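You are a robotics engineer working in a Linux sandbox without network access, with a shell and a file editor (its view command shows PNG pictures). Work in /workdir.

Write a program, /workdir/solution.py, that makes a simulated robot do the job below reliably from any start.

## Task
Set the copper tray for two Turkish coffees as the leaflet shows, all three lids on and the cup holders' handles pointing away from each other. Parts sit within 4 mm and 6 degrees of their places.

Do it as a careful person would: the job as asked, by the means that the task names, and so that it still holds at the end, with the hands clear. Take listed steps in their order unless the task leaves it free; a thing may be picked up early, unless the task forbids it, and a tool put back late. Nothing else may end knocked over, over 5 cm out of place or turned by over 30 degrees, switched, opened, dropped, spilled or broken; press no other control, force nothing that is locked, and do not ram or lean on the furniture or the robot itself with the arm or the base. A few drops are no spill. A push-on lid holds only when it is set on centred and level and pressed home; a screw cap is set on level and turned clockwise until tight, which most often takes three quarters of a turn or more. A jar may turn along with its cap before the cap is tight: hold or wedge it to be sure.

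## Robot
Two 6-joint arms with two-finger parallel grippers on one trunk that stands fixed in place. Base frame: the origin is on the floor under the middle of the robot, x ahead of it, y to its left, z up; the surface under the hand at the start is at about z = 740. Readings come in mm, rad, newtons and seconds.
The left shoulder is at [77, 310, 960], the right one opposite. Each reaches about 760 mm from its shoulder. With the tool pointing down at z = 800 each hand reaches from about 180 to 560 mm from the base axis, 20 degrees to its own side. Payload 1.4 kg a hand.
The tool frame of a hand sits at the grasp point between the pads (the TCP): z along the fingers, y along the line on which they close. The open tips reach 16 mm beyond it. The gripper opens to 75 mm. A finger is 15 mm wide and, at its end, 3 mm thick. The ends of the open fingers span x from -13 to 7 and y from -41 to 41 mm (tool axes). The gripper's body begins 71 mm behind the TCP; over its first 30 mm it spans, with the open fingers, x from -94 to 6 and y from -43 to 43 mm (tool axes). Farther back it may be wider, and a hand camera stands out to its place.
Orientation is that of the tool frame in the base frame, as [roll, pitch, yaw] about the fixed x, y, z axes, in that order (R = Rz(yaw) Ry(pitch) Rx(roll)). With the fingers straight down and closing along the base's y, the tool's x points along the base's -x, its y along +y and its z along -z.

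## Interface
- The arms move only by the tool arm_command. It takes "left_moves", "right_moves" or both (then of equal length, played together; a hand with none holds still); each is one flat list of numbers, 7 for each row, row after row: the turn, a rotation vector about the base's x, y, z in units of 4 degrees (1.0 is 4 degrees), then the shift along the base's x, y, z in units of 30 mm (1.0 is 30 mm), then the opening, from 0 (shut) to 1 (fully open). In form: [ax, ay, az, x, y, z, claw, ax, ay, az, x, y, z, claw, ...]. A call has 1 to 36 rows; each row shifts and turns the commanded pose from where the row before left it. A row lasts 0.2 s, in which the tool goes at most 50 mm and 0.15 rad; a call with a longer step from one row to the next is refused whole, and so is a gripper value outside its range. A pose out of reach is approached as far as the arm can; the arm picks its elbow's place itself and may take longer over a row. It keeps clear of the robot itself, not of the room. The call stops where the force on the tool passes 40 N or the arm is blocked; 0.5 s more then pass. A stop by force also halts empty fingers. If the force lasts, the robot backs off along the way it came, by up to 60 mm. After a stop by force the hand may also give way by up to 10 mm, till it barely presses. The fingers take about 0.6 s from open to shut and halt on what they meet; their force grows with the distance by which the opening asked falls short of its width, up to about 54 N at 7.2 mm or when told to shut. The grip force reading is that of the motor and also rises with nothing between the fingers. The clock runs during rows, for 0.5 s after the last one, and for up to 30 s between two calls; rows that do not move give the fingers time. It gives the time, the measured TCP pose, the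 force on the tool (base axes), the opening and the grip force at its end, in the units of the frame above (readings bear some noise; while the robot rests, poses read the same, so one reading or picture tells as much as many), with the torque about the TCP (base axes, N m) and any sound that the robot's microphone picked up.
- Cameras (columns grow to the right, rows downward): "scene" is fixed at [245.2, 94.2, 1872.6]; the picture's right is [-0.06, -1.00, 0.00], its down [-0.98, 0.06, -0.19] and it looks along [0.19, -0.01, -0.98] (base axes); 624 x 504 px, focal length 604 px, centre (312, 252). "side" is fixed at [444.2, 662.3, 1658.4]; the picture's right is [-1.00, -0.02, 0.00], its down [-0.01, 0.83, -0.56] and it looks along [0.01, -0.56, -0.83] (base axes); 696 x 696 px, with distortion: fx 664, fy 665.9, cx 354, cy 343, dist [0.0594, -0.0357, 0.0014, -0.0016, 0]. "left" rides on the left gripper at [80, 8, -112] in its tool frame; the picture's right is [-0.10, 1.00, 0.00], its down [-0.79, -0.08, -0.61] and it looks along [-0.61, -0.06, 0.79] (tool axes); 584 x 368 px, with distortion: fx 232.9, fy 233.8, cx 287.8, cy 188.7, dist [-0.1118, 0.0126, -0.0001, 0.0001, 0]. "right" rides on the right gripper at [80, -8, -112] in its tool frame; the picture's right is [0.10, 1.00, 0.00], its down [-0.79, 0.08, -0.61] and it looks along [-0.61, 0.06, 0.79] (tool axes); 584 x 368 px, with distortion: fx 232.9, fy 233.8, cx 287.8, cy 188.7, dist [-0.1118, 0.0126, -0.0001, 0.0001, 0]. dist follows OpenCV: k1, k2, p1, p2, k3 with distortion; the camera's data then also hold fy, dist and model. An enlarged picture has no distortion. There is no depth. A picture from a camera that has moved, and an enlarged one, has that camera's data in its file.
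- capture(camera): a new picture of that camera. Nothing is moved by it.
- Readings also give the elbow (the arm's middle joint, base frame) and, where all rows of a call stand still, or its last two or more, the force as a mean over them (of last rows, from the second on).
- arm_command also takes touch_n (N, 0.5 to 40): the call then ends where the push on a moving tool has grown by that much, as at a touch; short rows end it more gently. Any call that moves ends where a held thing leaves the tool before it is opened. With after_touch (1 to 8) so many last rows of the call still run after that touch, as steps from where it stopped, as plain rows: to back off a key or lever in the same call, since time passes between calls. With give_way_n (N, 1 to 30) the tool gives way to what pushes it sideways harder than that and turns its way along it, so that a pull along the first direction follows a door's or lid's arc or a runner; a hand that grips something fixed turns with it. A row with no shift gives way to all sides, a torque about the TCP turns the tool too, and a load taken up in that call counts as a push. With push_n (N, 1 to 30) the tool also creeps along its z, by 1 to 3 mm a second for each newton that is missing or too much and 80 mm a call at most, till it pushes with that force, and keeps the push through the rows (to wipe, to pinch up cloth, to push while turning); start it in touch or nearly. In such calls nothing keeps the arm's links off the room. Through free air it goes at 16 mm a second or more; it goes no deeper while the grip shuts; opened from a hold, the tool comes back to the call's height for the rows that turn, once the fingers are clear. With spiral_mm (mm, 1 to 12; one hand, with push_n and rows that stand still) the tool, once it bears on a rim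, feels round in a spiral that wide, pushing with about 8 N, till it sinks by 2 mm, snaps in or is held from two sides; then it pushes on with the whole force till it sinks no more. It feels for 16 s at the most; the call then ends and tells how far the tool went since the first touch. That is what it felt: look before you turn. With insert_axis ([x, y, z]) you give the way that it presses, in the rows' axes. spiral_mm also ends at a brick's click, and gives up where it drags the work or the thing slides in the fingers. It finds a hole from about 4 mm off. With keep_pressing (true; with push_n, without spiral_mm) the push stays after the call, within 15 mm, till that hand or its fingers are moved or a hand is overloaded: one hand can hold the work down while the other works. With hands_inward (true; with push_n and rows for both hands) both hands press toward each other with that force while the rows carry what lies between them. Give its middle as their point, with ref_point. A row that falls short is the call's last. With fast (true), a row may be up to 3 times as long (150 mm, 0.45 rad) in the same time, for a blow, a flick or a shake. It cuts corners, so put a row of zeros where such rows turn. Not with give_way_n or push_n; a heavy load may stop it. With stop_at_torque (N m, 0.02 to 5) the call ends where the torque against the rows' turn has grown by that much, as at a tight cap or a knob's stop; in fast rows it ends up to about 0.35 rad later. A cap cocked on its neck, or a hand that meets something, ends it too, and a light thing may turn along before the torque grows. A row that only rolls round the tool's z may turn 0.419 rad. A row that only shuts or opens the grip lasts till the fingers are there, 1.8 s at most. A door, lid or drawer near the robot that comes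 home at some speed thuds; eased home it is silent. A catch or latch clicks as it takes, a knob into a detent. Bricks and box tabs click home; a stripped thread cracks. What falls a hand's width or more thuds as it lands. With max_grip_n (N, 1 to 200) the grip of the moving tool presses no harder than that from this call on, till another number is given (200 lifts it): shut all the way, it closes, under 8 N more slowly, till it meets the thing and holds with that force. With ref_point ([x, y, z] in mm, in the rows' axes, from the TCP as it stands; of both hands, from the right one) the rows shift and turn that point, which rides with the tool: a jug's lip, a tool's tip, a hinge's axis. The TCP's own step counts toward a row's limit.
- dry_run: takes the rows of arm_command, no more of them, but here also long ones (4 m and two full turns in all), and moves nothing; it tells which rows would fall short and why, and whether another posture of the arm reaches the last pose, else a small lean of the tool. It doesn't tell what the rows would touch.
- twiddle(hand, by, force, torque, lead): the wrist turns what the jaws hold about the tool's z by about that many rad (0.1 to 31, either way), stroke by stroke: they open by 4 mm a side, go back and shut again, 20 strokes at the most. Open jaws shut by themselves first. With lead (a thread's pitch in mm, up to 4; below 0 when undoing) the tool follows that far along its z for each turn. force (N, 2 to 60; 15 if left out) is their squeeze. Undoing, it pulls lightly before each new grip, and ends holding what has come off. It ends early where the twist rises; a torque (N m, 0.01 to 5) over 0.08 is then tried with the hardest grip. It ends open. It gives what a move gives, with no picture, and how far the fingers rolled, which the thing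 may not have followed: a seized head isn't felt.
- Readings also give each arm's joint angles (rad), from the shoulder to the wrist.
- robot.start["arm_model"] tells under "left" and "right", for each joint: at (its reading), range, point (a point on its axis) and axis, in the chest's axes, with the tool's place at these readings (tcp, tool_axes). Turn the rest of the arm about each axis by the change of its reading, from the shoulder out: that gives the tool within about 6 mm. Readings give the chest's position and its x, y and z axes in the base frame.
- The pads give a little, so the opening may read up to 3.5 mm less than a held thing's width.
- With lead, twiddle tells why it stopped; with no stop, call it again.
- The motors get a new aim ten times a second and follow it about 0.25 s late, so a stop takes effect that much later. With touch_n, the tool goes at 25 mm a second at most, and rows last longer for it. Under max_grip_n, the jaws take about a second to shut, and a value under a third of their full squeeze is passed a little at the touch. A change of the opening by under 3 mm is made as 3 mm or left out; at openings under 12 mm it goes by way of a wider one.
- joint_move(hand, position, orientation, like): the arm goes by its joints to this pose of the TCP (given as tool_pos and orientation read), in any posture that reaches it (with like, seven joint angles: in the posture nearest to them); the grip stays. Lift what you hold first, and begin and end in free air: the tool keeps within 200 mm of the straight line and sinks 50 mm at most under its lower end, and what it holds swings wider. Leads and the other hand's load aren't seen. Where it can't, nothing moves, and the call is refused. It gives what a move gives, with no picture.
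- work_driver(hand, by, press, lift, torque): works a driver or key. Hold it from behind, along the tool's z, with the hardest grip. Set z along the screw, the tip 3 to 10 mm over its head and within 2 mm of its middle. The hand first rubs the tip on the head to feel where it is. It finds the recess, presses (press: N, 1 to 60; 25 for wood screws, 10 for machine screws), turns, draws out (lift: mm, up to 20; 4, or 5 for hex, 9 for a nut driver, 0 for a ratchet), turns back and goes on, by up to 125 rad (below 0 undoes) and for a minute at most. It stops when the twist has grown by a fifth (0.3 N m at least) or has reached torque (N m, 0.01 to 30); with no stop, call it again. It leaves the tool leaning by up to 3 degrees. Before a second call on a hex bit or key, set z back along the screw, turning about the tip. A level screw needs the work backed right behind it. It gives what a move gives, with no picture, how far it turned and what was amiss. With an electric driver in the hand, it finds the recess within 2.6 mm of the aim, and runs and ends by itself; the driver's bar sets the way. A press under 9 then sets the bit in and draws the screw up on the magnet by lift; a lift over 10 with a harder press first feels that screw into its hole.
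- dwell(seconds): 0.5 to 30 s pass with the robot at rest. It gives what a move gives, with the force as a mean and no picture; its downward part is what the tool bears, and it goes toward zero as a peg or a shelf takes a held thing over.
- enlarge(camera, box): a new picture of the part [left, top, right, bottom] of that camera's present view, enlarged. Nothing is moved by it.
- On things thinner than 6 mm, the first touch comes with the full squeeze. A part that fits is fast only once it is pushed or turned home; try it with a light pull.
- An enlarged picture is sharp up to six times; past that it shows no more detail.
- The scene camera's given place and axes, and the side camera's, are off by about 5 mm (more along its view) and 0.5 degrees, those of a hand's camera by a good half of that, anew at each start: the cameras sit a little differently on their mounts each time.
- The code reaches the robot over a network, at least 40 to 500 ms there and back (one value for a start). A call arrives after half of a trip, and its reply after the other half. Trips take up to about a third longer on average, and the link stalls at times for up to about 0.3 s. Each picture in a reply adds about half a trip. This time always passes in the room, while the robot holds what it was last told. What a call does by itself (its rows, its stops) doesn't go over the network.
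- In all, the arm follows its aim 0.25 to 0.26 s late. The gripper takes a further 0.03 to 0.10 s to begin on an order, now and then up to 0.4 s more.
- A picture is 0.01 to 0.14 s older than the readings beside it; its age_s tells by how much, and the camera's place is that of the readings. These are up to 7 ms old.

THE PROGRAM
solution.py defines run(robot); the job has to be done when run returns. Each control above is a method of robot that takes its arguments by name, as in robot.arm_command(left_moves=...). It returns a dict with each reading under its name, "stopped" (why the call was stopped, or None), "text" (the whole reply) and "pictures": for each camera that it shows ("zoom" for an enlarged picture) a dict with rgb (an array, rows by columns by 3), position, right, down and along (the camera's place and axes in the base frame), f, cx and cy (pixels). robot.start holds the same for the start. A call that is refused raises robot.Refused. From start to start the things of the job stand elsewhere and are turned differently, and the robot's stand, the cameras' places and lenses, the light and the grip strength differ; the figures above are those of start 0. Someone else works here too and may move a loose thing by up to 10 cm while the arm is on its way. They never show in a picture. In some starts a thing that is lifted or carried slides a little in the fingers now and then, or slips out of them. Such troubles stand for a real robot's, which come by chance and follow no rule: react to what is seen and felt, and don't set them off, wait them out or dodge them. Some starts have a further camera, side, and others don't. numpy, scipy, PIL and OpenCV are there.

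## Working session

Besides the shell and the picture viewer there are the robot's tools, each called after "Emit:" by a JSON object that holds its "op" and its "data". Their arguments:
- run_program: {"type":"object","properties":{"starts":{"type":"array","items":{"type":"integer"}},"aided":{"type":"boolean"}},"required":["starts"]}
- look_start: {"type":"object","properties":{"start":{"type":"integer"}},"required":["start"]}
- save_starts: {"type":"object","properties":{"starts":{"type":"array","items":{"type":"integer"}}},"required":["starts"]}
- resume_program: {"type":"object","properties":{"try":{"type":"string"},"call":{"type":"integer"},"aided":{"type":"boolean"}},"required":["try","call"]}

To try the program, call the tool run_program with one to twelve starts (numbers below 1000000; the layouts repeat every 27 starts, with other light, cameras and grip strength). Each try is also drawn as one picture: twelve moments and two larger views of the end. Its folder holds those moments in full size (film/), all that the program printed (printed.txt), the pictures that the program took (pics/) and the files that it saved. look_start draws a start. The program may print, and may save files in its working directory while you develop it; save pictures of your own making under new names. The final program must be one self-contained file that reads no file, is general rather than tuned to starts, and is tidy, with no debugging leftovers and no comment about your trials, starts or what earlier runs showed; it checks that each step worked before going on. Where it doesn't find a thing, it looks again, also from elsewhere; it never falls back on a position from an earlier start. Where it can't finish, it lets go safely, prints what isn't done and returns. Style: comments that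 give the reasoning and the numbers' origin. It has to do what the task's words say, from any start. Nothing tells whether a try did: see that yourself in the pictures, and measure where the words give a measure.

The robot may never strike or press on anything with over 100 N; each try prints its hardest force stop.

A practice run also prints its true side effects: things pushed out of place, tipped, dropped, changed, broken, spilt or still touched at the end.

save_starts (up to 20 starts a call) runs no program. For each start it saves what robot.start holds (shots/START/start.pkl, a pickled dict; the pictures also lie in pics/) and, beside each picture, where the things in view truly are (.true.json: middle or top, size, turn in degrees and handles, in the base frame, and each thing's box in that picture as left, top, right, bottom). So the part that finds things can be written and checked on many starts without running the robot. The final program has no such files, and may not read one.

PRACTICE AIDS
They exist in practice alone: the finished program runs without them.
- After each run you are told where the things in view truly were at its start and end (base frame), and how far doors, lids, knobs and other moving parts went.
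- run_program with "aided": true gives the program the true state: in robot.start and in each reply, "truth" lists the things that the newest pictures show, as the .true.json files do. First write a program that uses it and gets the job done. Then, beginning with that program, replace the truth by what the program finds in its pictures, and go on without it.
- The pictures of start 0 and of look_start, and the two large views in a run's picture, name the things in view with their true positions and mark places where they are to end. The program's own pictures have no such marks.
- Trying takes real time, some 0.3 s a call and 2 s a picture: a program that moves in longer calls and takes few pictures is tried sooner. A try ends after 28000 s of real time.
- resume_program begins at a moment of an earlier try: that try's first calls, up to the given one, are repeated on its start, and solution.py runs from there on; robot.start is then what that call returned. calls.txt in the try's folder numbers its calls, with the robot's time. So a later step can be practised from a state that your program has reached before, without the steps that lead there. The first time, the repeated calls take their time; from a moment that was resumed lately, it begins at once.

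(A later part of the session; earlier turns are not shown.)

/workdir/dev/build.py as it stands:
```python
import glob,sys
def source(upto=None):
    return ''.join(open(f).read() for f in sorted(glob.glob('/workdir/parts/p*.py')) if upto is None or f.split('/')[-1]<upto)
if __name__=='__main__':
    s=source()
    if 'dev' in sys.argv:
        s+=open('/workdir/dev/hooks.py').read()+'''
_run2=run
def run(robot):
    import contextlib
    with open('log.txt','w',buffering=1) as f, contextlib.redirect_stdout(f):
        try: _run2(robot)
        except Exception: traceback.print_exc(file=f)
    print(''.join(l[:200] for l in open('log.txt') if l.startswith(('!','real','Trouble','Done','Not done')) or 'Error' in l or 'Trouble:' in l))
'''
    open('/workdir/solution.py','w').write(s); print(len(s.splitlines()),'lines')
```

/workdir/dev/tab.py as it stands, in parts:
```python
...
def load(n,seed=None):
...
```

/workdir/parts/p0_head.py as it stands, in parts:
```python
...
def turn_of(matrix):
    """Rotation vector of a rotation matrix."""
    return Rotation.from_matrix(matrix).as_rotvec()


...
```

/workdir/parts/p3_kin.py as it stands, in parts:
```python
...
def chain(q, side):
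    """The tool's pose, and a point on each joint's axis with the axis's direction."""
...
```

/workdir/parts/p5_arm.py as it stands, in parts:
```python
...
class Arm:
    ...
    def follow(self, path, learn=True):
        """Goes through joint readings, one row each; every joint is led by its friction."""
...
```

```bash
cd /workdir; cat parts/p5_arm*; cat parts/p3_kin*
```

```text
# ------------------------------------------------------------------ moving an arm

class Trouble(Exception):
    """A step didn't work.  The table is then looked over anew, and the step is tried again."""


OPEN = 75.0
# Friction holds each joint till its command leads by this much (rad), as small steps show.
LEAD = np.array([0.0045, 0.016, 0.007, 0.008, 0.007, 0.006])
SWING = (1.2, 1.2, -1.0, -1.0, 0.8, 0.8, -0.6, -0.6, 0.4, 0.0)       # shares of that lead, row by row
# What no offset explains of the tool's true place; it is new after 150 mm of travel.
WANDER = spread_of(1.5, 1.5, 0.35, 0.35)


class Arm:
    """An arm, with a running estimate (a Kalman filter) of where its tool truly is.  The state
    is the six joints' offsets, a shift against the map, and a small rest that wanders."""

    def __init__(self, robot, side):
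        self.robot, self.side, self.name = robot, side, 'left' if side > 0 else 'right'
        self.state = np.zeros(15)
        self.forget()
        self.held, self.grip = None, None            # the held part, and its pose in the tool's frame
        self.source = None                           # the tool's pose at the grasp, and the height under the part
        self.busy_with = None                        # the shape of the part that the fingers are near
        self.failures = []                           # the tool's poses at mishaps that came in a row
        self.read = self.aim = self.reading(robot.start)
        self.note(robot.start)
        self.mount = self.read.inverse() * View(robot.start['pictures'][self.name]).pose
        self.opening, self.parked, self.calibrated = OPEN, False, False
        self.heading, self.sag = np.zeros(6), np.zeros(6)      # each joint's last way, and its steady miss

    def forget(self):
        self.doubt = block_diag(np.eye(6) * math.radians(2) ** 2, np.diag([8.0, 8.0, 3.0]) ** 2, WANDER)
        self.aligned = False

    def reading(self, reply):
        return Pose(reply[self.name + '_tool_pos'],
                    Rotation.from_euler('xyz', reply[self.name + '_orientation']).as_matrix())

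    def note(self, reply):
        before, self.read, self.gap = self.read, self.reading(reply), reply[self.name + '_finger_gap']
        self.q = joints_for(self.read.p, self.read.R, self.side)[0]
        way = np.linalg.norm(self.read.p - before.p) + 150 * np.linalg.norm(turn_of(self.read.R @ before.R.T))
        kept = np.r_[np.ones(9), np.full(6, math.exp(-way / 150))]
        self.state *= kept
        self.doubt *= np.outer(kept, kept)
        self.doubt[9:, 9:] += (1 - kept[-1] ** 2 + 0.1 * min(way, 1)) * WANDER      # with the gears' play
        self.update()

    def tool_at(self, q):
        pose = chain(q + self.state[:6], self.side)[0]
        return Pose(pose.p + self.state[6:9] + self.state[9:12], turn(self.state[12:]) @ pose.R)

    def joints(self, p, R):
        """The readings at which the tool is truly at these poses, and their slack."""
        return joints_for(p - self.state[6:9] - self.state[9:12], turn(-self.state[12:]) @ R,
                          self.side, self.state[:6])

    def update(self):
        self.tool = self.tool_at(self.q)
        if self.held:
            self.held.pose = self.tool * self.grip

    @property
    def hand(self):
        return Thing(HandShape(self.gap), self.tool)

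    def jacobian(self):
        """How the tool shifts and turns with each number of the state."""
        pose, points, axes = chain(self.q + self.state[:6], self.side)
        return np.c_[np.c_[np.cross(axes, pose.p - points), axes].T, np.eye(6)[:, :3], np.eye(6)]

    def freedom(self, members):
        J = self.jacobian()
        return Freedom(members, self.tool.p, J @ self.doubt @ J.T)

    def learn(self, freedom):
        """Takes over what a fit has found out about the tool's place."""
        gain = self.doubt @ self.jacobian().T @ np.linalg.inv(freedom.covariance)
        self.state += gain @ freedom.moved
        self.doubt -= gain @ (freedom.covariance - freedom.left_over) @ gain.T
        # The joints act on the tool not quite linearly; the rest takes up the difference.
        tool, found = self.tool_at(self.q), freedom.members[0].pose
        self.state[9:] += np.r_[found.p - tool.p, turn_of(found.R @ tool.R.T)]
        self.update()

    def play(self, aims, **options):
        """Commands these poses, one row each."""
        rows, self.parked = [], False
        for aim in aims:
            shift, angle = aim.p - self.aim.p, turn_of(aim.R @ self.aim.R.T)
            n = 1 + int(max(np.linalg.norm(shift) / 49, np.linalg.norm(angle) / 0.148))    # a row's limits
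            # The robot rounds each row to 0.1 mm and 0.01 degrees, which must not add up.
            shift, degrees = np.round(shift / n, 1), np.round(np.degrees(angle) / n, 2)
            rows += [[*degrees / 4, *shift / 30, self.opening / OPEN]] * n
            self.aim = Pose(self.aim.p + n * shift, turn(n * np.radians(degrees)) @ self.aim.R)
        for first in range(0, len(rows), 36):
            moves = {self.name + '_moves': np.ravel(rows[first:first + 36]).tolist()}
            reply = self.robot.arm_command(**moves, **options)
            self.note(reply)
            if reply['stopped'] or 'out of reach' in reply['text']:      # either drops the rows that are left
                self.aim, self.heading = self.read, np.zeros(6)
                raise Trouble(f"the {self.name} arm was stopped: {reply['stopped'] or 'out of reach'}")
        if np.linalg.norm(self.read.p - self.aim.p) > 45 or np.linalg.norm(turn_of(self.read.R @ self.aim.R.T)) > 0.2:
            self.aim, self.heading = self.read, np.zeros(6)
            raise Trouble(f'the {self.name} arm does not follow')

    def aim_for(self, q):
        return chain(np.clip(q, LOW + 0.02, HIGH - 0.02), self.side)[0]

    def follow(self, path, learn=True):
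        """Goes through joint readings, one row each; every joint is led by its friction."""
        aims, last = [], self.q
        for q in path:
            self.heading = np.clip(self.heading + (q - last) / 0.0015, -1, 1)
            aims.append(self.aim_for(q + self.sag + self.heading * LEAD))
            last = q
        self.play(aims + aims[-1:])
        if learn:
            self.sag = np.clip(self.sag + 0.35 * (last - self.q), -0.03, 0.03)

    def line(self, goal, speed, learn=True):
        """Takes the tool straight to a true pose."""
        self.follow(self.readings_for(eased([self.tool, goal], speed)), learn)

    def readings_for(self, poses):
        q = self.joints(np.array([pose.p for pose in poses]), np.array([pose.R for pose in poses]))[0]
        return np.clip(q, LOW + 0.01, HIGH - 0.01)

    def trim(self, point, goal, R=None):
        """Brings a point that rides with the tool level to a goal a few mm away, and the tool about
        to the axes R.  Shoulder and elbow stay: they stick and then jump by 3 mm.  The other joints'
        aims swing round their goals less and less, which leaves them there whatever their friction."""
        own, R, short = self.tool.into(point), self.tool.R if R is None else R, np.zeros(6)
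        weights, free = np.array([1, 1, 0.1, 20, 20, 20]), [0, 3, 4, 5]
        for _ in range(4):
            point = self.tool.out(own)
            miss = np.r_[(goal - point)[:2], 0, turn_of(R @ self.tool.R.T)] * weights
            J = self.jacobian()[:, :6]
            J[:3] += np.cross(J[3:].T, point - self.tool.p).T
            J *= weights[:, None]
            step = np.zeros(6)
            step[free] = np.linalg.lstsq(J[:, free], miss * min(1, 6 / (np.linalg.norm(miss) + 1e-9)), rcond=None)[0]
            step *= np.abs(step) * np.linalg.norm(J, axis=0) > 0.3
            if np.linalg.norm(J @ step) < 0.6:
                break
            q, self.heading = self.q + step, np.zeros(6)
            self.play([self.aim_for(q + short + share * LEAD * np.sign(step)) for share in SWING])
            short = (short + 0.4 * (q - self.q)) * (step != 0)         # a load holds a joint back

    def fingers(self, opening, **options):
        self.opening = min(opening, OPEN)
        self.play([self.aim] * 2, **options)

    def calibrate(self):
        """The camera sits up to 13 mm off its stated place.  The open fingers show where."""
        picture = self.robot.enlarge(camera=self.name, box=[197, 110, 387, 230])['pictures']['zoom']
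        view, hand, found = View(picture), Thing(HandShape(self.gap), Pose()), []
        for along in (-5, 0, 5, 10):
            for aside in (-3, 3):
                view.pose = self.mount.shifted(along * self.mount.axis + [0, aside, 0])
                fit([view], [hand], [Freedom([view], view.pose.p, spread_of(6, 6, 0.3, 0.3))],
                    [6, 3, 1.5, 0.8, 0.6], step=1.5)
                found.append((hand.score, view.pose))
        score, mount = max(found, key=lambda f: f[0])
        if score > 0.6:
            self.mount = mount
        return score > 0.6

    def views(self, point, half):
        """An enlarged picture round the point and a wide one, from where the camera truly is."""
        wide = View(self.robot.capture(camera=self.name)['pictures'][self.name], self.tool * self.mount)
        return [enlarged(self.robot, self.name, wide, point, half), wide]


def eased(poses, speed):
    """Poses for rows along a chain of poses that gather speed and lose it again.  speed is
    in mm a row; a turn counts by the way of a point 250 mm from its axis."""
    steps = [max(np.linalg.norm(b.p - a.p), 250 * np.linalg.norm(turn_of(b.R @ a.R.T)), 1e-6)
             for a, b in zip(poses, poses[1:])]
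    way = np.r_[0, np.cumsum(steps)]
    n = 1 + int(way[-1] / speed + min(2, way[-1] / 10))
    pace = np.minimum(np.minimum(np.arange(1, n + 1), np.arange(n, 0, -1)), 3)
    rows = []
    for at in np.interp(np.cumsum(pace) / pace.sum() * way[-1], way, np.arange(len(way))):
        k = min(int(at), len(steps) - 1)
        a, b = poses[k:k + 2]
        rows.append(Pose(a.p + (at - k) * (b.p - a.p), turn((at - k) * turn_of(b.R @ a.R.T)) @ a.R))
    return rows


# ------------------------------------------------------------------ the arms' geometry
# Link lengths and ranges are those of robot.start["arm_model"].  The third of the seven
# joint readings is always zero and is left out.  side is +1 for the left arm, -1 for the right.

LOW = np.array([-2.583, -1.536, 0.035, -1.536, 0.035, -2.059])
HIGH = np.array([3.019, 2.059, 3.054, 1.536, 3.107, 2.059])
DOWN = np.diag([-1.0, 1.0, -1.0])                 # the tool's axes with the fingers straight down
FLANGE = np.array([-44.0, 0.0, -166.3])           # from the last wrist joint to the TCP
UPPER_ARM, FOREARM, WRIST = 264.0, np.array([245.0, 0.0, 60.0]), 74.0


def lean(azimuth, tilt):
    """Tool axes with the fingers tilted from straight down toward the azimuth."""
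    return about_z(azimuth) @ turn([0, -tilt, 0]) @ DOWN


def shoulder(side):
    return np.array([60.0, 300.0 * side, 960.0])


def chain(q, side):
    """The tool's pose, and a point on each joint's axis with the axis's direction."""
    R = about_z(-side * q[0])
    points = [shoulder(side), shoulder(side) + 20 * R[:, 0]]
    axes = [-side * UP] + [R[:, 1]] * 3
    for angle, link in ((q[1], UPPER_ARM * UP), (q[2] - math.pi / 2, FOREARM), (q[3] - math.pi / 2, -WRIST * UP)):
        R = R @ turn([0, angle, 0])
        points.append(points[-1] + R @ link)
    axes.append(side * R[:, 0])
    R = R @ turn([side * (q[4] - math.pi / 2), 0, 0]) @ about_z(side * q[5])
    return (Pose(points[-1] + R @ FLANGE, R @ DOWN),
            np.array(points + points[-1:]), np.array(axes + [side * R[:, 2]]))


def joints_for(p, R, side, offsets=np.zeros(6)):
    """Joint readings for tool poses (any leading dimensions), and their slack: how far the
    nearest joint is from its stop, in rad; below zero where the pose is out of reach."""
    F = R @ DOWN
    d = p - F @ FLANGE - shoulder(side)
    bearing = np.arctan2(d[..., 1], d[..., 0])
    c, s = np.cos(bearing)[..., None], np.sin(bearing)[..., None]
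    ahead, across = c * F[..., 0, :] + s * F[..., 1, :], c * F[..., 1, :] - s * F[..., 0, :]
    pitch = np.arctan2(ahead[..., 2], F[..., 2, 2])
    x = np.hypot(d[..., 0], d[..., 1]) - 20 + WRIST * np.sin(pitch)
    z = d[..., 2] + WRIST * np.cos(pitch)
    fore = np.linalg.norm(FOREARM)
    cosine = (x * x + z * z - UPPER_ARM ** 2 - fore ** 2) / (2 * UPPER_ARM * fore)
    bend = np.arccos(np.clip(cosine, -1, 1))
    q1 = np.arctan2(x, z) - np.arctan2(fore * np.sin(bend), UPPER_ARM + fore * np.cos(bend))
    q2 = bend + math.atan2(FOREARM[2], FOREARM[0])
    q = np.stack([-side * bearing, q1, q2, pitch + math.pi - q1 - q2,
                  math.pi / 2 - side * np.arcsin(np.clip(across[..., 2], -1, 1)),
                  side * np.arctan2(across[..., 0], across[..., 1])], axis=-1) - offsets
    # The stretched elbow counts as a stop, too: 0.3 rad before it the wrist has 6 mm to go.
    stretch = np.where(cosine > 1, 1 - cosine, bend) - max(offsets[2], 0) - 0.3
    return q, np.minimum(np.minimum(q - LOW, HIGH - q).min(axis=-1), stretch)
```

```bash
cd /workdir; cat > dev/t60.py <<'E'
import pickle,sys,numpy as np,glob
np.set_printoptions(precision=1,suppress=True,linewidth=200)
F=pickle.load(open(f'runs/{sys.argv[1]}/follow.pkl','rb'))
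a,b=int(sys.argv[2]),int(sys.argv[3])
for f in F:
    if a<=f['c']<=b:
        print(f['c'],f['kind'][:4],f['side'],'q',(f['q']*57.3).round(0),'dq',(f['q']-f['q0'])*1e3,'aim-q',(f['aim']-f['q'])*1e3,'sag',f['sag']*1e3,'h',f['h'])
E
python dev/t60.py 038_start75 955 1000; python dev/t60.py 038_start75 1072 1100
cat > dev/t61.py <<'E'
import pickle,sys,numpy as np,glob
np.set_printoptions(precision=1,suppress=True,linewidth=200)
for d in sorted(glob.glob('runs/03[3-8]*/follow.pkl')):
    F=pickle.load(open(d,'rb'))
    out=[]
    for side in (1,-1):
        T=[f for f in F if f['kind']=='trim' and f['side']==side]
        if not T: continue
        dq=np.array([f['q']-f['q0'] for f in T])[:,1:3]*1e3
        s=np.array([f['sag'] for f in T])[:,1:3]*1e3
        out.append(f"side {side} n {len(T)} moved {(np.abs(dq).max(axis=1)>2).sum()} max {np.abs(dq).max(axis=0)} sag {s.mean(axis=0)} {s.min(axis=0)}")
    print(d.split('/')[1],' | '.join(out))
E
python dev/t61.py
```

```text
956 foll 1 q [ 7. 54. 70. 63. 50. 82.] dq [-820.2   76.2 -113.8  230.2  -27.9 2781.3] aim-q [ -6.9  -1.1 -43.2  43.4   7.2 -13. ] sag [ -6.1 -10.2   0.4   1.9  -4.6  -8.8] h [-1. -1.  1. -1.  1.  1.]
959 foll 1 q [ 7. 56. 73. 56. 52. 81.] dq [   4.6   40.7   58.4 -128.7   25.2   -4.6] aim-q [  0.7  21.6 -32.6  30.2   5.8 -17.8] sag [ -4.8  -1.4 -17.3  19.2  -2.9 -12.3] h [ 1.  1.  1. -1.  1. -1.]
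965 trim 1 q [ 7. 54. 82. 45. 51. 85.] dq [   5.6  -29.9  147.2 -178.5  -16.5   61.4] aim-q [ -1.1  16.4 -36.   50.1  15.9 -17.8] sag [ -4.4   1.1 -25.1  25.9  -2.3 -12.1] h [0. 0. 0. 0. 0. 0.]
968 foll 1 q [ 7. 55. 76. 53. 52. 82.] dq [  1.5   6.9 -98.4 129.5  23.  -43.4] aim-q [  1.1  30.2 -64.   56.7   5.9 -27.4] sag [ -4.4   1.1 -25.1  25.9  -2.3 -12.1] h [ 1.  1. -1.  1.  1. -1.]
972 trim 1 q [ 8. 53. 85. 42. 51. 86.] dq [   1.8  -35.   150.5 -183.5  -17.5   69.1] aim-q [ -1.9  13.4 -28.9  42.8  20.1 -19.5] sag [ -4.1   5.6 -30.   30.   -1.9 -15.4] h [0. 0. 0. 0. 0. 0.]
975 foll 1 q [ 7. 55. 76. 53. 52. 82.] dq [  -4.9   43.  -160.9  191.9   16.   -76. ] aim-q [ -1.8  26.4 -53.7  46.8   5.  -23.8] sag [ -4.1   5.6 -30.   30.   -1.9 -15.4] h [-0.4  1.  -1.   1.   1.  -1. ]
979 trim 1 q [ 7. 53. 84. 43. 51. 86.] dq [   3.1  -32.6  143.6 -173.9  -20.6   66.3] aim-q [ -0.7   9.6 -22.1  37.   18.6 -17.1] sag [ -2.6   7.3 -30.   30.   -1.9 -16.2] h [0. 0. 0. 0. 0. 0.]
980 foll 1 q [ 7. 55. 82. 45. 50. 85.] dq [ -7.4  27.5 -38.3  27.3 -20.9  -6.1] aim-q [ -5.6  34.3 -49.2  27.7  18.3 -23.8] sag [ -2.6   7.3 -30.   30.   -1.9 -16.2] h [-1.   1.  -1.   1.  -0.1 -1. ]
983 foll 1 q [ 7. 56. 76. 53. 52. 82.] dq [   4.6   10.6 -100.9  140.7   36.   -56.9] aim-q [  1.5  31.  -71.2  63.3  10.7 -29.5] sag [ -2.6   7.3 -30.   30.   -1.9 -16.2] h [ 1.  1. -1.  1.  1. -1.]
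986 foll 1 q [ 8. 56. 76. 54. 52. 82.] dq [ 4.7  0.6 -3.1 12.8  3.2 -5.8] aim-q [  0.3  32.9 -66.4  56.5   4.  -25.6] sag [ -2.7  10.  -30.   30.    0.1 -18.7] h [ 1.  1. -1.  1.  1. -1.]
990 trim 1 q [ 7. 54. 84. 43. 51. 86.] dq [  -1.9  -36.1  142.6 -183.2  -25.2   68.8] aim-q [ -1.7  11.7 -26.5  41.8  23.3 -15.5] sag [ -3.2  12.4 -30.   30.   -1.  -19. ] h [0. 0. 0. 0. 0. 0.]
993 foll 1 q [ 7. 56. 75. 53. 52. 81.] dq [  -0.9   45.2 -147.9  179.8   22.2  -75.1] aim-q [ -0.7  24.2 -54.8  46.7   7.6 -22. ] sag [ -3.2  12.4 -30.   30.   -1.  -19. ] h [ 0.3  1.  -1.   1.   1.  -1. ]
997 trim 1 q [ 7. 54. 84. 43. 51. 86.] dq [  -0.2  -44.   144.8 -177.6  -22.    79.4] aim-q [ -2.3  15.9 -33.5  45.3  26.2 -20.9] sag [ -2.8  11.1 -30.   30.   -0.5 -18. ] h [0. 0. 0. 0. 0. 0.]
1000 foll 1 q [ 7. 56. 76. 53. 52. 81.] dq [  -2.    39.1 -138.4  172.    19.5  -78.6] aim-q [ -2.1  28.1 -61.7  52.   10.9 -22. ] sag [ -2.8  11.1 -30.   30.   -0.5 -18. ] h [-0.2  1.  -1.   1.   1.  -1. ]
1073 foll 1 q [26. 52. 55. 68. 92. -1.] dq [1659.5  752.3 -622.3 -268.5   -0.1  -19.7] aim-q [  3.2  17.7 -32.5   9.2  15.5  -2.9] sag [  3.    8.9 -28.5  23.7   5.6 -11.4] h [ 1.  1. -1. -1.  1. -1.]
1076 foll 1 q [26. 54. 58. 63. 92. -0.] dq [ -1.7  41.7  54.5 -94.8   4.2  14.2] aim-q [-2.2 14.9 -8.7 -2.9 15.1 -0.5] sag [  1.5   6.4 -27.5  21.5   6.6  -6.3] h [-0.6  1.   1.  -1.   1.   1. ]
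1079 foll 1 q [25. 56. 59. 59. 92.  0.] dq [ -1.2  28.3  23.6 -59.8   0.2   1.8] aim-q [-5.9  8.3  7.4 -8.6  6.1 -8.4] sag [  1.2   3.7 -23.2  15.7   7.2  -6.3] h [-1.   1.   1.  -1.   0.1  0.2]
1085 trim 1 q [25. 56. 64. 55. 91.  0.] dq [ -4.5  -6.1  87.8 -69.5  -7.5   6.5] aim-q [  0.5   1.6 -23.7  13.5  12.   -8.4] sag [  0.3  -0.3 -15.   10.    6.6  -7.4] h [0. 0. 0. 0. 0. 0.]
1086 foll 1 q [25. 56. 60. 60. 91.  0.] dq [ -2.3  12.5 -84.9  81.4  -1.2  -2.3] aim-q [ -3.7  18.9 -39.4  23.3   6.7 -13. ] sag [  0.3  -0.3 -15.   10.    6.6  -7.4] h [-1.   1.  -1.   1.  -0.1 -1. ]
1090 trim 1 q [25. 56. 65. 54. 91.  1.] dq [   0.5   -7.2   98.4 -109.    -2.     9.5] aim-q [ -0.4   0.3 -18.8  16.9   7.7  -3.6] sag [  0.5   0.7 -20.9  11.8   7.   -7.3] h [0. 0. 0. 0. 0. 0.]
1091 foll 1 q [25. 56. 59. 60. 91.  0.] dq [  -2.1   -2.3 -101.2  104.4   -0.6   -6.1] aim-q [ -3.6  -3.1 -21.8  11.6   6.4  -8.9] sag [  0.5   0.7 -20.9  11.8   7.   -7.3] h [-1.  -0.3 -1.   1.  -0.1 -1. ]
1091 trim 1 q [25. 56. 59. 60. 91.  0.] dq [0. 0. 0. 0. 0. 0.] aim-q [ -3.6  -3.1 -21.8  11.6   6.4  -8.9] sag [  0.6   1.2 -18.9   9.    7.1  -5.7] h [-1.  -0.3 -1.   1.  -0.1 -1. ]
1092 foll 1 q [25. 56. 60. 58. 91.  1.] dq [  2.6  -4.3  18.5 -25.2  -0.8   0.6] aim-q [ -2.8  23.9 -26.5  19.9   7.8  -7.8] sag [  0.6   1.2 -18.9   9.    7.1  -5.7] h [-0.4  1.   1.  -1.  -0.1 -0.4]
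1096 trim 1 q [25. 55. 66. 53. 91.  1.] dq [ -0.9  -3.4  91.9 -85.5  -3.5   5.1] aim-q [ -0.8   0.1 -11.9   4.6   7.4  -6.3] sag [  0.    3.6 -24.1  15.7   7.5  -5.6] h [0. 0. 0. 0. 0. 0.]
1098 foll 1 q [25. 54. 58. 64. 92. -0.] dq [   4.6  -29.4 -145.7  192.9   10.6  -13.4] aim-q [  2.5  -6.2 -54.1  31.4  16.5 -13.6] sag [  0.    3.6 -24.1  15.7   7.5  -5.6] h [ 1. -1. -1.  1.  1. -1.]
033_start1 side 1 n 44 moved 22 max [ 5.3 12.2] sag [-2.5 -3.1] [-7.  -8.7] | side -1 n 40 moved 26 max [11.5 28. ] sag [-8.5  3. ] [-21.1 -16.4]
033_start11 side 1 n 29 moved 10 max [ 6.5 10.8] sag [-3.4 -2.8] [-6.3 -9.4] | side -1 n 37 moved 24 max [ 8.6 12.6] sag [-2.4 -2.7] [-3.9 -5.5]
033_start12 side 1 n 42 moved 23 max [ 6.1 16.2] sag [-4.5 -2.1] [-6.8 -5.9] | side -1 n 45 moved 29 max [ 6.8 31.5] sag [-5.7 -1.2] [-8.3 -6.5]
033_start14 side 1 n 30 moved 17 max [ 8.4 21.3] sag [-2.7 -6.4] [ -5.5 -11. ] | side -1 n 38 moved 19 max [ 8.4 20.9] sag [-4.2 -2.3] [-6.6 -9.1]
033_start20 side 1 n 44 moved 27 max [ 9.  14.2] sag [-4.4 -3.7] [-8.5 -6.1] | side -1 n 46 moved 33 max [15.5 30.1] sag [-3.3 -1.7] [ -9.7 -10.6]
033_start9 side 1 n 61 moved 33 max [ 6.  12.6] sag [-4.2 -3.8] [-6.6 -9.6] | side -1 n 24 moved 13 max [ 5.2 10.9] sag [-1.3 -4.4] [-3.7 -9.1]
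035_start56 side 1 n 18 moved 14 max [ 4.5 67. ] sag [-2.8 -8.4] [ -7.2 -27.7] | side -1 n 29 moved 19 max [ 3.  11.5] sag [-3.9 -1.9] [ -8.4 -10. ]
035_start58 side 1 n 24 moved 14 max [ 3. 27.] sag [-2.1 -3.7] [-5.1 -7.7] | side -1 n 20 moved 17 max [14.2 45.9] sag [-3.9  0.4] [-10.7  -6.2]
035_start60 side 1 n 25 moved 15 max [ 3.7 29.9] sag [-2.7 -4.3] [ -5.  -11.1] | side -1 n 29 moved 18 max [ 3.5 28.3] sag [-4.2 -1.7] [-6.7 -5.3]
035_start62 side 1 n 23 moved 11 max [ 4.6 31.4] sag [-3.2 -3.3] [-5.6 -9.1] | side -1 n 14 moved 6 max [ 5.3 10.9] sag [-3.7 -0.4] [-6.2 -6.6]
035_start67 side 1 n 16 moved 9 max [ 5.  29.7] sag [-4. -2.] [-7.3 -8.4] | side -1 n 27 moved 14 max [ 3.3 17.6] sag [-4.5 -2. ] [-8.7 -6.7]
035_start71 side 1 n 19 moved 10 max [ 4.7 47. ] sag [-2.7 -3.4] [ -8.2 -12.2] | side -1 n 22 moved 13 max [ 8.2 32.4] sag [-0.9 -5.2] [ -5.3 -13.8]
036_start54 side 1 n 15 moved 9 max [ 6.8 21.5] sag [-2.3 -1.8] [ -6.6 -10.1] | side -1 n 30 moved 24 max [17.2 21.1] sag [-5.8  0. ] [-11.   -3.1]
036_start69 side 1 n 14 moved 6 max [ 2.2 11. ] sag [-2.2 -3.3] [-4.  -8.9] | side -1 n 43 moved 20 max [ 4.9 14. ] sag [-3.6  0.5] [-8.  -2.9]
036_start70 side 1 n 27 moved 16 max [ 6.8 20.7] sag [-3.8 -4. ] [ -6.2 -12.6] | side -1 n 27 moved 19 max [ 4.2 22. ] sag [-4.5 -1.6] [-7.5 -7.1]
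036_start72 side 1 n 28 moved 21 max [ 6.9 49.4] sag [-2.5 -5.1] [ -6.4 -12.3] | side -1 n 27 moved 18 max [ 5.4 20.2] sag [-2.5 -3.5] [-6.3 -8. ]
036_start75 side 1 n 16 moved 10 max [5.1 8.3] sag [-4.2 -3.2] [-11.2  -6.9] | side -1 n 32 moved 26 max [ 5.6 54. ] sag [-5.2 -0.6] [-13.7 -10.4]
036_start77 side 1 n 20 moved 14 max [4.2 6.3] sag [-4.4 -1.3] [-9.5 -5.6] | side -1 n 25 moved 17 max [ 3.4 22.3] sag [-3.5 -2.6] [-7.7 -8.6]
036_start78 side 1 n 18 moved 14 max [ 5.6 13.6] sag [-4.  -0.2] [-7.8 -5.5] | side -1 n 14 moved 8 max [ 5.3 15.4] sag [-4.3 -0.3] [-7.1 -2.8]
037_start56 side 1 n 7 moved 5 max [2.1 9.6] sag [-2.2 -1.4] [-7.3 -4.1] | side -1 n 8 moved 4 max [ 3.3 17.7] sag [-2.4 -0.4] [-4.4 -3.3]
037_start58 side 1 n 10 moved 8 max [ 7.2 44.2] sag [ 1.6 -2. ] [-7.7 -4.6] | side -1 n 3 moved 0 max [1.7 1.8] sag [-2.4 -1.9] [-2.7 -3.1]
037_start60 side 1 n 57 moved 38 max [ 4.7 21.4] sag [-2.8 -3.6] [ -7.3 -11. ] | side -1 n 12 moved 5 max [ 4.8 20.7] sag [-4.6 -1.1] [-7.9 -9.1]
037_start62 side 1 n 17 moved 6 max [ 3.4 19.4] sag [-3.4 -3.1] [-6.9 -6.9] | side -1 n 23 moved 16 max [ 3.9 14.6] sag [-4.   1.2] [-8.6 -3.5]
037_start67 side 1 n 10 moved 5 max [12.2 58.2] sag [-3.8 -0.3] [-6.4 -6.8] | side -1 n 53 moved 25 max [38.  68.4] sag [ 0.4 -3.3] [ -7.4 -30. ]
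037_start70 side 1 n 31 moved 19 max [ 4.7 22.3] sag [-3.4 -3.5] [-8.1 -7.2] | side -1 n 15 moved 8 max [ 3.  23.3] sag [-3.9 -1.3] [-7.6 -5.2]
038_start56 side 1 n 116 moved 97 max [ 73.2 145.9] sag [-11.1   6. ] [-22.3 -18.7] | side -1 n 57 moved 47 max [ 69.  128.7] sag [-16.3   9.1] [-30.  -9.]
038_start58 side 1 n 47 moved 33 max [ 82.  171.4] sag [-3.2 -3.1] [ -9. -30.] | side -1 n 31 moved 27 max [195.9 386.3] sag [-6.6  5.7] [-16.1 -17.7]
038_start62 side 1 n 29 moved 11 max [ 6.6 34.8] sag [-3.5 -2.6] [-6.7 -7.5] | side -1 n 29 moved 20 max [ 3.3 16.6] sag [-4.  -0.7] [-6.8 -7.3]
038_start67 side 1 n 1 moved 0 max [0. 0.] sag [-5.1  2.1] [-5.1  2.1] | side -1 n 7 moved 6 max [ 5.8 35.7] sag [-7.4  6.3] [-10.3   0.7]
038_start72 side 1 n 21 moved 16 max [11.  43.2] sag [-1.1 -4.7] [-6.9 -9.5] | side -1 n 24 moved 17 max [ 4.4 17.2] sag [-2.2 -3.4] [-5.6 -6.8]
038_start75 side 1 n 52 moved 45 max [ 96.5 159.7] sag [ -3.1 -18.8] [-26.1 -30. ] | side -1 n 27 moved 18 max [ 8.8 21.2] sag [-3.7 -2. ] [-10.5 -14.8]
```

```bash
cd /workdir; cat > dev/t62.py <<'E'
import pickle,sys,numpy as np,glob
sys.path.insert(0,'dev')
from build import source
exec(source('p4'))
np.set_printoptions(precision=1,suppress=True,linewidth=200)
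F=pickle.load(open(f'runs/{sys.argv[1]}/follow.pkl','rb'))
side=int(sys.argv[2]); a,b=int(sys.argv[3]),int(sys.argv[4])
for f in F:
    if f['side']==side and a<=f['c']<=b:
        A,Q=chain(f['aim'],side)[0],chain(f['q'],side)[0]
        print(f['c'],f['kind'][:4],f.get('n',''),f['held'],'p',Q.p.round(0),'aim-read',A.p-Q.p,np.degrees(turn_of(A.R@Q.R.T)),'sag',f['sag'][1:4]*1e3)
E
python dev/t62.py 038_start75 1 820 962; ls runs/038_start75; head -5 runs/038_start75/calls.txt
```

```text
834 foll 19 None p [445. 411. 847.] aim-read [ 1.1 -0.  -2.8] [ 0.5  0.3 -0.9] sag [ -7.  -16.8  17.6]
837 foll 5 None p [447. 412. 814.] aim-read [ 0.5  0.2 -3.2] [ 0.4  0.3 -0.2] sag [ -6.8 -14.1  13. ]
840 foll 6 None p [445. 411. 791.] aim-read [ 2.8  0.1 -1.1] [ 0.2 -0.2 -0.8] sag [ -6.2 -12.9  10.2]
846 trim  None p [446. 412. 787.] aim-read [1.3 0.3 1.8] [ 0.3 -0.1 -0.5] sag [ -7.6 -13.    7.9]
847 foll 3 None p [447. 411. 796.] aim-read [ 8.   0.4 10. ] [ 0.3 -1.5 -0.3] sag [ -7.6 -13.    7.9]
851 trim  None p [443. 410. 787.] aim-read [3.1 0.9 1.8] [ 0.4 -0.4 -0.4] sag [ -3.9 -14.2   5.9]
852 foll 3 None p [446. 410. 791.] aim-read [3.5 1.4 1.4] [ 0.1  0.1 -0.2] sag [ -3.9 -14.2   5.9]
856 trim  None p [446. 411. 785.] aim-read [1.1 0.3 1.6] [ 0.3  0.1 -0.5] sag [ -3.9 -16.7   7.3]
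857 foll 3 None p [448. 411. 794.] aim-read [ 7.6  1.2 11.4] [ 0.3 -1.5 -0.1] sag [ -3.9 -16.7   7.3]
857 trim  None p [448. 411. 794.] aim-read [ 7.6  1.2 11.4] [ 0.3 -1.5 -0.1] sag [ -2.8 -16.4   6.5]
859 foll 5 holder p [446. 411. 815.] aim-read [ 8.6  2.6 12.4] [ 0.7 -1.7 -0.6] sag [ -2.8 -16.4   6.5]
862 foll 18 holder p [478. 108. 832.] aim-read [ 4.8 -1.5  0.5] [-0.4 -0.3 -1. ] sag [ -2.  -17.7   5.3]
865 foll 6 holder p [486. 109. 804.] aim-read [ 2.2  4.6 -3.6] [ 0.4 -0.2 -0.6] sag [ -3.9 -15.4   1.1]
868 foll 1 holder p [485. 111. 799.] aim-read [ 7.5  3.1 14.3] [-0.7 -1.9 -0.2] sag [-7.4 -7.9 -1.9]
872 trim  holder p [483. 113. 796.] aim-read [2.4 1.5 0.9] [-0.1 -0.1 -0.3] sag [-11.5  -5.3  -0.8]
875 foll 1 holder p [484. 111. 795.] aim-read [ 4.2 -0.1 -1.5] [-0.4 -0.7  0. ] sag [-11.5  -5.3  -0.8]
879 trim  holder p [482. 109. 796.] aim-read [ 0.5  1.3 -0.2] [-0.1  0.2 -0.4] sag [-11.5  -5.3  -0.8]
883 foll 5 None p [483. 108. 818.] aim-read [ 5.1  0.2 12.3] [-0.8 -1.3 -0.3] sag [-11.5  -5.3  -0.8]
886 foll 5 None p [482. 109. 846.] aim-read [ 6.8 -1.2 13.2] [-0.9 -1.6 -0.3] sag [-11.5  -5.3  -0.8]
890 foll 28 None p [ 144.  542. 1004.] aim-read [-0.1 -1.7  4.6] [-0.   0.3  0.3] sag [-8.5 -7.8 -1.3]
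938 foll 30 None p [ 292. -101.  820.] aim-read [ 0.8  1.8 -3.4] [-0.4  0.4 -0.4] sag [ -0.8 -12.7   3.2]
941 foll 5 None p [ 283. -110.  788.] aim-read [-2.   1.7 -2.7] [-0.   0.8 -0.2] sag [-3.8 -8.9  4.2]
944 foll 5 None p [ 278. -114.  770.] aim-read [-2.4  2.1 -3.3] [ 0.1  0.9 -0. ] sag [-6.2 -6.4  6.1]
950 trim  None p [ 277. -114.  770.] aim-read [2.4 1.9 0.1] [-0.  -0.1 -0.1] sag [-7.4 -4.8  7.2]
952 foll 7 cup p [ 278. -113.  804.] aim-read [ 4.9 -1.8 14.1] [-1.8 -0.4  0.5] sag [-7.4 -4.8  7.2]
956 foll 40 cup p [483. 109. 856.] aim-read [4.3 3.4 9.8] [ 0.3 -0.6 -0.2] sag [-10.2   0.4   1.9]
959 foll 7 cup p [484. 110. 820.] aim-read [-0.   0.4 -2.6] [ 0.3  0.4 -0.9] sag [ -1.4 -17.3  19.2]
calls.txt
dbg
dump
film
film.png
follow.pkl
log.txt
pics
printed.txt
solution.py
table.pkl
1 4.5 s arm_command
2 8.2 s arm_command
3 8.3 s enlarge
4 8.6 s enlarge
5 8.8 s enlarge
```

```bash
cd /workdir; grep -c . runs/038_start5[68]/log.txt; grep -n "Trouble" runs/038_start5[68]/log.txt | head -30; cat > dev/t63.py <<'E'
import pickle,sys,numpy as np,glob
np.set_printoptions(precision=1,suppress=True,linewidth=200)
R=[]
for d in sorted(glob.glob('runs/03[3-7]*/follow.pkl')):
    F=pickle.load(open(d,'rb'))
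    for k,f in enumerate(F):
        if f['kind']=='trim':
            n=f['c']-F[k-1]['c']
            dq=(f['q']-f['q0'])*1e3
            if np.abs(dq).max()>0: R.append([*dq,*(f['sag']*1e3),*f['h0'],bool(f['held']),f['c']])
R=np.array(R); print(len(R))
for j in (1,2):
    print('joint',j,'dq pct',np.percentile(R[:,j],[1,5,25,50,75,95,99]))
    for lo,hi in ((-31,-12),(-12,-8),(-8,-5),(-5,-2),(-2,1),(1,4),(4,31)):
        m=(R[:,6+j]>=lo)&(R[:,6+j]<hi)
        if m.sum(): print('  sag',lo,hi,m.sum(),np.percentile(R[m,j],[5,25,50,75,95]))
E
python dev/t63.py; cat runs/038_start75/printed.txt | head
```

```text
runs/038_start56/log.txt:1258
runs/038_start58/log.txt:630
runs/038_start56/log.txt:33:Trouble: the left arm was stopped: stopped in row 6 (left hand): the held thing left the tool; the commanded pose is now the measured one
runs/038_start56/log.txt:439:Trouble: the right arm was stopped: stopped in row 7 (right hand): the held thing left the tool; the commanded pose is now the measured one
runs/038_start56/log.txt:713:Trouble: the cup lid or a thing near it is not where it was
runs/038_start56/log.txt:750:Trouble: no cup is found
runs/038_start56/log.txt:1127:Trouble: the fingers closed to 49 mm on the holder
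runs/038_start58/log.txt:15:Trouble: the left arm was stopped: stopped in row 9 (left hand): the held thing left the tool; the commanded pose is now the measured one
runs/038_start58/log.txt:81:Trouble: the bowl cannot be set down as it is held
runs/038_start58/log.txt:527:Trouble: the cup lid or a thing near it is not where it was
runs/038_start58/log.txt:543:Trouble: the cup lid or a thing near it is not where it was
runs/038_start58/log.txt:559:Trouble: the cup lid or a thing near it is not where it was
runs/038_start58/log.txt:577:Trouble: the cup lid or a thing near it is not where it was
runs/038_start58/log.txt:591:Trouble: the cup lid or a thing near it is not where it was
runs/038_start58/log.txt:601:Trouble: no grasp takes the cup lid to its place
runs/038_start58/log.txt:610:Trouble: no grasp takes the cup lid to its place
runs/038_start58/log.txt:619:Trouble: no grasp takes the cup lid to its place
runs/038_start58/log.txt:628:Trouble: no grasp takes the cup lid to its place
1215
joint 1 dq pct [-6.7 -3.6 -1.1 -0.   1.1  3.7  8.3]
  sag -31 -12 11 [-0.6  0.3  0.9  2.1  4.5]
  sag -12 -8 56 [-3.9 -1.1 -0.   2.1  5.3]
  sag -8 -5 294 [-3.5 -1.   0.2  1.3  4.1]
  sag -5 -2 553 [-3.3 -0.9 -0.1  1.1  3. ]
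  sag -2 1 241 [-3.4 -1.3 -0.1  1.1  3.8]
  sag 1 4 41 [-4.7 -2.3  0.   1.   5.2]
  sag 4 31 19 [-16.7  -3.8  -1.4  -0.5   9.7]
joint 2 dq pct [-15.3  -7.6  -1.7   0.6   4.1  17.1  33.7]
  sag -31 -12 16 [-24.3  -1.1   0.7  26.3  60.1]
  sag -12 -8 70 [-4.8 -0.8  1.5  6.5 31.3]
  sag -8 -5 192 [-7.4 -1.6  1.   5.3 17.8]
  sag -5 -2 417 [-5.5 -1.2  0.5  3.5 15.9]
  sag -2 1 315 [-7.7 -1.9  0.7  3.9 12.4]
  sag 1 4 144 [-10.9  -2.7   0.8   5.   13.7]
  sag 4 31 61 [-9.1 -1.7 -0.   3.8 18.5]
Trouble: the left arm was stopped: out of reach
Trouble: the glass has swung too far in the fingers
Trouble: the holder or a thing near it is not where it was
Trouble: no holder is found
Trouble: no holder is found
Trouble: no holder is found
Trouble: no holder is found
Trouble: no holder is found
Trouble: no holder is found
Trouble: no holder is found
```

```bash
cd /workdir; python - <<'E'
import pickle
for n in (181,190,199,200):
    d=pickle.load(open(f'runs/038_start75/dump/{n:03d}.pkl','rb'))
    print(n,[(t['name'][:6],t['centre'],t['yaw'],t['tilt']) for t in d['truth'] if 'holder' in t['name'] or 'tray' in t['name']])
E
grep -n "HANDLE" runs/03[3-8]*/log.txt | cut -c1-100; sed -n 70,100p runs/038_start58/log.txt | grep -v "^      =" | cut -c1-200
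```

```text
181 [('copper', [519.0, 19.0, 747.0], -90.0, 0), ('cup ho', [482.0, 116.0, 769.0], 90.0, 0), ('cup ho', [479.0, -77.0, 769.0], -91.0, 0)]
190 [('copper', [519.0, 19.0, 747.0], -90.0, 0), ('cup ho', [477.0, 115.0, 769.0], 101.0, 0), ('cup ho', [479.0, -78.0, 769.0], -91.0, 0)]
199 [('copper', [519.0, 19.0, 747.0], -90.0, 0), ('cup ho', [474.0, 113.0, 769.0], 126.0, 0), ('cup ho', [479.0, -78.0, 769.0], -91.0, 0)]
200 [('copper', [519.0, 19.0, 747.0], -90.0, 0), ('cup ho', [474.0, 113.0, 769.0], 126.0, 0), ('cup ho', [479.0, -78.0, 769.0], -91.0, 0)]
runs/038_start56/log.txt:843:HANDLE turned by -27
runs/038_start56/log.txt:1001:HANDLE turned by -36
runs/038_start56/log.txt:1101:HANDLE turned by -36
runs/038_start56/log.txt:1115:HANDLE turned by -72
runs/038_start56/log.txt:1119:HANDLE turned by 54
runs/038_start56/log.txt:1163:HANDLE turned by -51
runs/038_start75/log.txt:479:HANDLE turned by 39
SURVEY c203 t417 tray [497.5 173.9 740. ] -89 saucer[443, -39, 753] 0.92/0.92 T2; saucer[427, 405, 753] 0.90/0.91 T1; glass[653, -186, 784] 0.79/0.76; bowl lid[274, -280, 768] 0.89/0.89 T95; cup lid[3
LAID
SURVEY c233 t484 tray [497.5 173.9 740. ] -89 saucer[443, -39, 753] 0.92/0.91 T2; saucer[427, 405, 753] 0.90/0.91 T2; glass[653, -186, 784] 0.79/0.75; holder[409, -195, 766] 0.82/0.79; glass[660, 484,
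CHOOSE c233 t484 bowl [344.7 200.6 766.1] left cost 2.7 lean 19 bowl None
   L37 c236 eye [2.3 1.2 0.6] [-0.2 -0.1  0.6] | bowl[-0.5 -0.   0. ][ 0. -0.  0.] | tray:0.67/47 bowl:0.64/130
   L38 c239 eye [ 0.6 -0.4 -0.2] [-0.  -0.2 -0. ] | bowl[-0.  -0.2 -0. ][-0.   0.  -0.1] | tray:0.76/19 bowl:0.79/95
   L39 c242 eye [-0.3  0.3  0. ] [ 0.1 -0.2 -0. ] | bowl[ 0.2 -0.1  0. ][-0.  0.  0.] | tray:0.72/13 bowl:0.78/93
   trim [ 0.6 -1.6  1.6] -> [ 0.1 -0.5  1.8] 1
   trim [-0.5  0.4 -1.4] -> [ 0.3  0.1 -1.1] 1
   fingers 0 gap 56.4
   L40 c249 eye [ 0.5 -0.8 -0.3] [-0.1  0.   0. ] | bowl[ 2.6 -0.3 -1.3][ 1.   7.5 -5.8] | tray:0.79/27 bowl:0.77/78
Trouble: the bowl cannot be set down as it is held
   fingers 0 gap 56.4
   L41 c254 eye [-0.7  1.8 -1. ] [0.1 0.3 0.3] | bowl[-0.2 -0.1 -0.7][ 0.1  0.2 -0.1] | tray:0.81/122 bowl:0.77/78
   L42 c257 eye [ 0.2 -0.1  0. ] [ 0. -0.  0.] | bowl[-0.1 -0.2 -0.3][-0.4  0.2  0.2] | tray:0.79/93 bowl:0.78/78
   L43 c260 eye [-0.3 -0.8  0. ] [ 0.   0.  -0.1] | bowl[-0.1 -0.2  0.2][ 0.7 -1.1 -0. ] | tray:0.79/92 bowl:0.77/78
   fingers 70.5 gap 70.4
   L44 c264 eye [0.4 0.8 0.1] [0.1 0.1 0.1] | bowl[-0.2 -0.5 -0.1][ 0.4 -0.4  0. ] | tray:0.78/115 bowl:0.77/85
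   L45 c267 eye [-0.  -0.1  0.3] [ 0.1  0.1 -0. ] | bowl[-0.  0. -0.][ 0.  -0.  -0.2] | tray:0.75/156 bowl:0.74/87
PUT c267 bowl relay [-1.8  1.   0. ] tilt 78.0 score 0.74 yaw 0.0
SURVEY c290 t578 tray [497.5 173.9 740. ] -89 saucer[443, -39, 753] 0.92/0.92 T2; saucer[427, 405, 753] 0.90/0.91 T1; glass[653, -186, 784] 0.79/0.75; holder[409, -195, 766] 0.83/0.80; glass[660, 484,
CHOOSE c290 t579 bowl [338.6 200.6 766.1] left cost 1.7 lean 39 bowl None
   L46 c293 eye [0.9 0.7 0.6] [-0.3 -0.3  0.2] | bowl[-0.8 -0.8 -0. ][ 0.  -0.   0.7] | tray:0.61/291 bowl:0.76/79
   L47 c296 eye [ 0.  -0.9 -0. ] [ 0.1  0.  -0.1] | bowl[-0.1  0.2 -0. ][ 0.  -0.   0.6] | tray:0.61/227 bowl:0.76/61
   L48 c299 eye [-0.4 -0.3  0.9] [ 0.   0.  -0.1] | bowl[ 0.2  0.7 -0. ][ 0.  -0.  -0.5] | tray:0.58/185 bowl:0.81/61
   trim [ 1.8  0.9 -0.4] -> [ 0.3  0.3 -0.3] 1
   fingers 0 gap 58.0
   L49 c304 eye [-0.1 -0.  -0.2] [-0.1 -0.1 -0. ] | bowl[ 0.7  0.6 -1. ][ 1.6 -2.3 -1.6] | tray:0.64/194 bowl:0.81/48
   L50 c307 eye [ 0.3 -0.7 -0.2] [ 0.1 -0.1  0.1] | bowl[ 0.1 -0.7 -0.6][-1.2 -1.7 -0.2] | tray:0.79/170 cup:0.58/66 bowl:0.72/48
   L51 c310 eye [0.3 1.  0.1] [ 0.1 -0.   0.2] | bowl[-0.1 -0.2 -0.6][ 0.4 -1.  -0.3] | tray:0.79/169 cup:0.57/19 bowl:0.72/48
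```

```bash
cd /workdir; grep -n "CHOOSE\|Trouble\|PUT\|UNSEAT\|SURVEY\|HANDLE\|SEEK\|Not done\|Done" runs/038_start58/log.txt | sed 's/^\([0-9]*\):SURVEY \(c[0-9]*\) .*\(MISSING.*\)/\1:SURVEY \2 \3/' | cut -c1-150 | tail -42; echo; grep -n "CHOOSE\|Trouble\|PUT\|UNSEAT\|SURVEY\|HANDLE\|SEEK\|Not done\|Done" runs/038_start67/log.txt | sed 's/^\([0-9]*\):SURVEY \(c[0-9]*\) .*\(MISSING.*\)/\1:SURVEY \2 \3/' | cut -c1-150 | head -24
```

```text
250:CHOOSE c590 t1261 saucer [427.4 405.  752.5] left cost 5.3 lean 48 saucer+ None
274:PUT c634 saucer ok [ 0.4 -2.1  0. ] tilt 0.0 score 0.60 yaw 0.0
285:CHOOSE c642 t1364 holder [329.  529.4 761.6] left cost 0.0 lean 0 saucer- None
319:PUT c704 holder ok [ 0.8 -0.   0. ] tilt 0.0 score 0.69 yaw -1.6
320:CHOOSE c704 t1494 holder [ 408.8 -194.7  765.7] right cost 1.4 lean 15 saucer+ None
354:PUT c773 holder REJECT [-1.5  2.2  8.5] tilt 0.8 score 0.77 yaw 3.7
355:CHOOSE c773 t1630 holder [459.6  85.9 777.7] left cost 0.0 lean 1 saucer+ None
390:PUT c822 holder ok [0.5 1.  0. ] tilt 0.0 score 0.67 yaw -1.1
401:CHOOSE c830 t1737 cup [543.7 372.8 767.1] left cost 1.5 lean 1 saucer- None
435:PUT c897 cup ok [ 0.3 -1.7  0. ] tilt 0.0 score 0.78 yaw 0.0
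436:CHOOSE c897 t1902 cup [505.1   9.  769.5] left cost 1.6 lean 16 saucer+ None
457:PUT c945 cup ok [1.6 0.9 0. ] tilt 0.0 score 0.66 yaw 0.0
470:CHOOSE c953 t1992 cup lid [476.9 547.4 770.7] left cost 0.0 lean 0 saucer- None
490:PUT c989 cup lid ok [ 0.1 -0.6  0. ] tilt 0.0 score 0.83 yaw 0.0
491:CHOOSE c989 t2045 cup lid [ 381.3 -272.9  764.2] right cost 2.6 lean 35 saucer+ None
518:SEEK cup lid False 0.22->0.52 [-13.3  11.7  -1. ] [ 2.1 -4.6 -0.6]
523:PUT c1046 cup lid REJECT [-12.8  27.   55.8] tilt 5.5 score 0.53 yaw 0.0
524:CHOOSE c1046 t2146 cup lid [446.2 110.2 879.3] left cost 0.2 lean 11 saucer+ None
527:Trouble: the cup lid or a thing near it is not where it was
537:SURVEY c1110 MISSING []
538:CHOOSE c1110 t2285 cup lid [508.1 235.9 772.6] left cost 2.0 lean 22 saucer+ None
540:SEEK cup lid False 0.26->0.35 [16.6  2.3 -1.4] [-1.9  1.   0.4]
543:Trouble: the cup lid or a thing near it is not where it was
553:SURVEY c1171 MISSING []
554:CHOOSE c1171 t2420 cup lid [509.4 235.  772. ] left cost 3.1 lean 14 saucer+ None
556:SEEK cup lid False 0.23->0.32 [ 27.6 -10.   -0.6] [-4.2 -0.2  0.3]
559:Trouble: the cup lid or a thing near it is not where it was
573:SURVEY c1239 MISSING []
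574:CHOOSE c1239 t2575 cup lid [512.3 228.6 768. ] left cost 8.0 lean 7 saucer+ None
577:Trouble: the cup lid or a thing near it is not where it was
587:SURVEY c1308 MISSING []
588:CHOOSE c1308 t2763 cup lid [514.5 233.9 770.3] left cost 6.3 lean 29 saucer+ None
591:Trouble: the cup lid or a thing near it is not where it was
600:SURVEY c1332 MISSING []
601:Trouble: no grasp takes the cup lid to its place
609:SURVEY c1347 MISSING []
610:Trouble: no grasp takes the cup lid to its place
618:SURVEY c1362 MISSING []
619:Trouble: no grasp takes the cup lid to its place
627:SURVEY c1377 MISSING []
628:Trouble: no grasp takes the cup lid to its place
629:Not done: cup lid

1:SURVEY c23 MISSING []
20:PUT c63 cup relay [-2.3 -0.6  0. ] tilt 80.0 score 0.77 yaw 0.0
33:Trouble: the left arm was stopped: stopped in row 28 (left hand): the held thing left the tool; the commanded pose is now the measured one
36:SURVEY c116 MISSING []
52:SEEK bowl lid False 0.36->0.85 [-10.8  -5.3  -0.1] [ 0.  -0.7  7.3]
55:PUT c164 bowl lid relay [-11.4  -6.6  -0. ] tilt 95.0 score 0.87 yaw 0.0
75:SEEK cup lid False 0.56->0.76 [-1.   0.3 -0.4] [-0.3 -1.8  6.2]
78:PUT c217 cup lid relay [3.4 8.8 0. ] tilt 95.0 score 0.71 yaw 0.0
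79:SURVEY c240 MISSING []
81:SURVEY c282 MISSING []
82:Trouble: no grasp takes the bowl to its place
83:SURVEY c303 MISSING []
84:Trouble: no grasp takes the bowl to its place
85:SURVEY c324 MISSING []
86:Trouble: no grasp takes the bowl to its place
87:SURVEY c345 MISSING []
88:Trouble: no grasp takes the bowl to its place
89:SURVEY c366 MISSING []
90:Trouble: no grasp takes the bowl to its place
91:SURVEY c387 MISSING []
92:Trouble: no grasp takes the bowl to its place
93:SURVEY c408 MISSING []
94:Trouble: no grasp takes the bowl to its place
95:SURVEY c429 MISSING []
```

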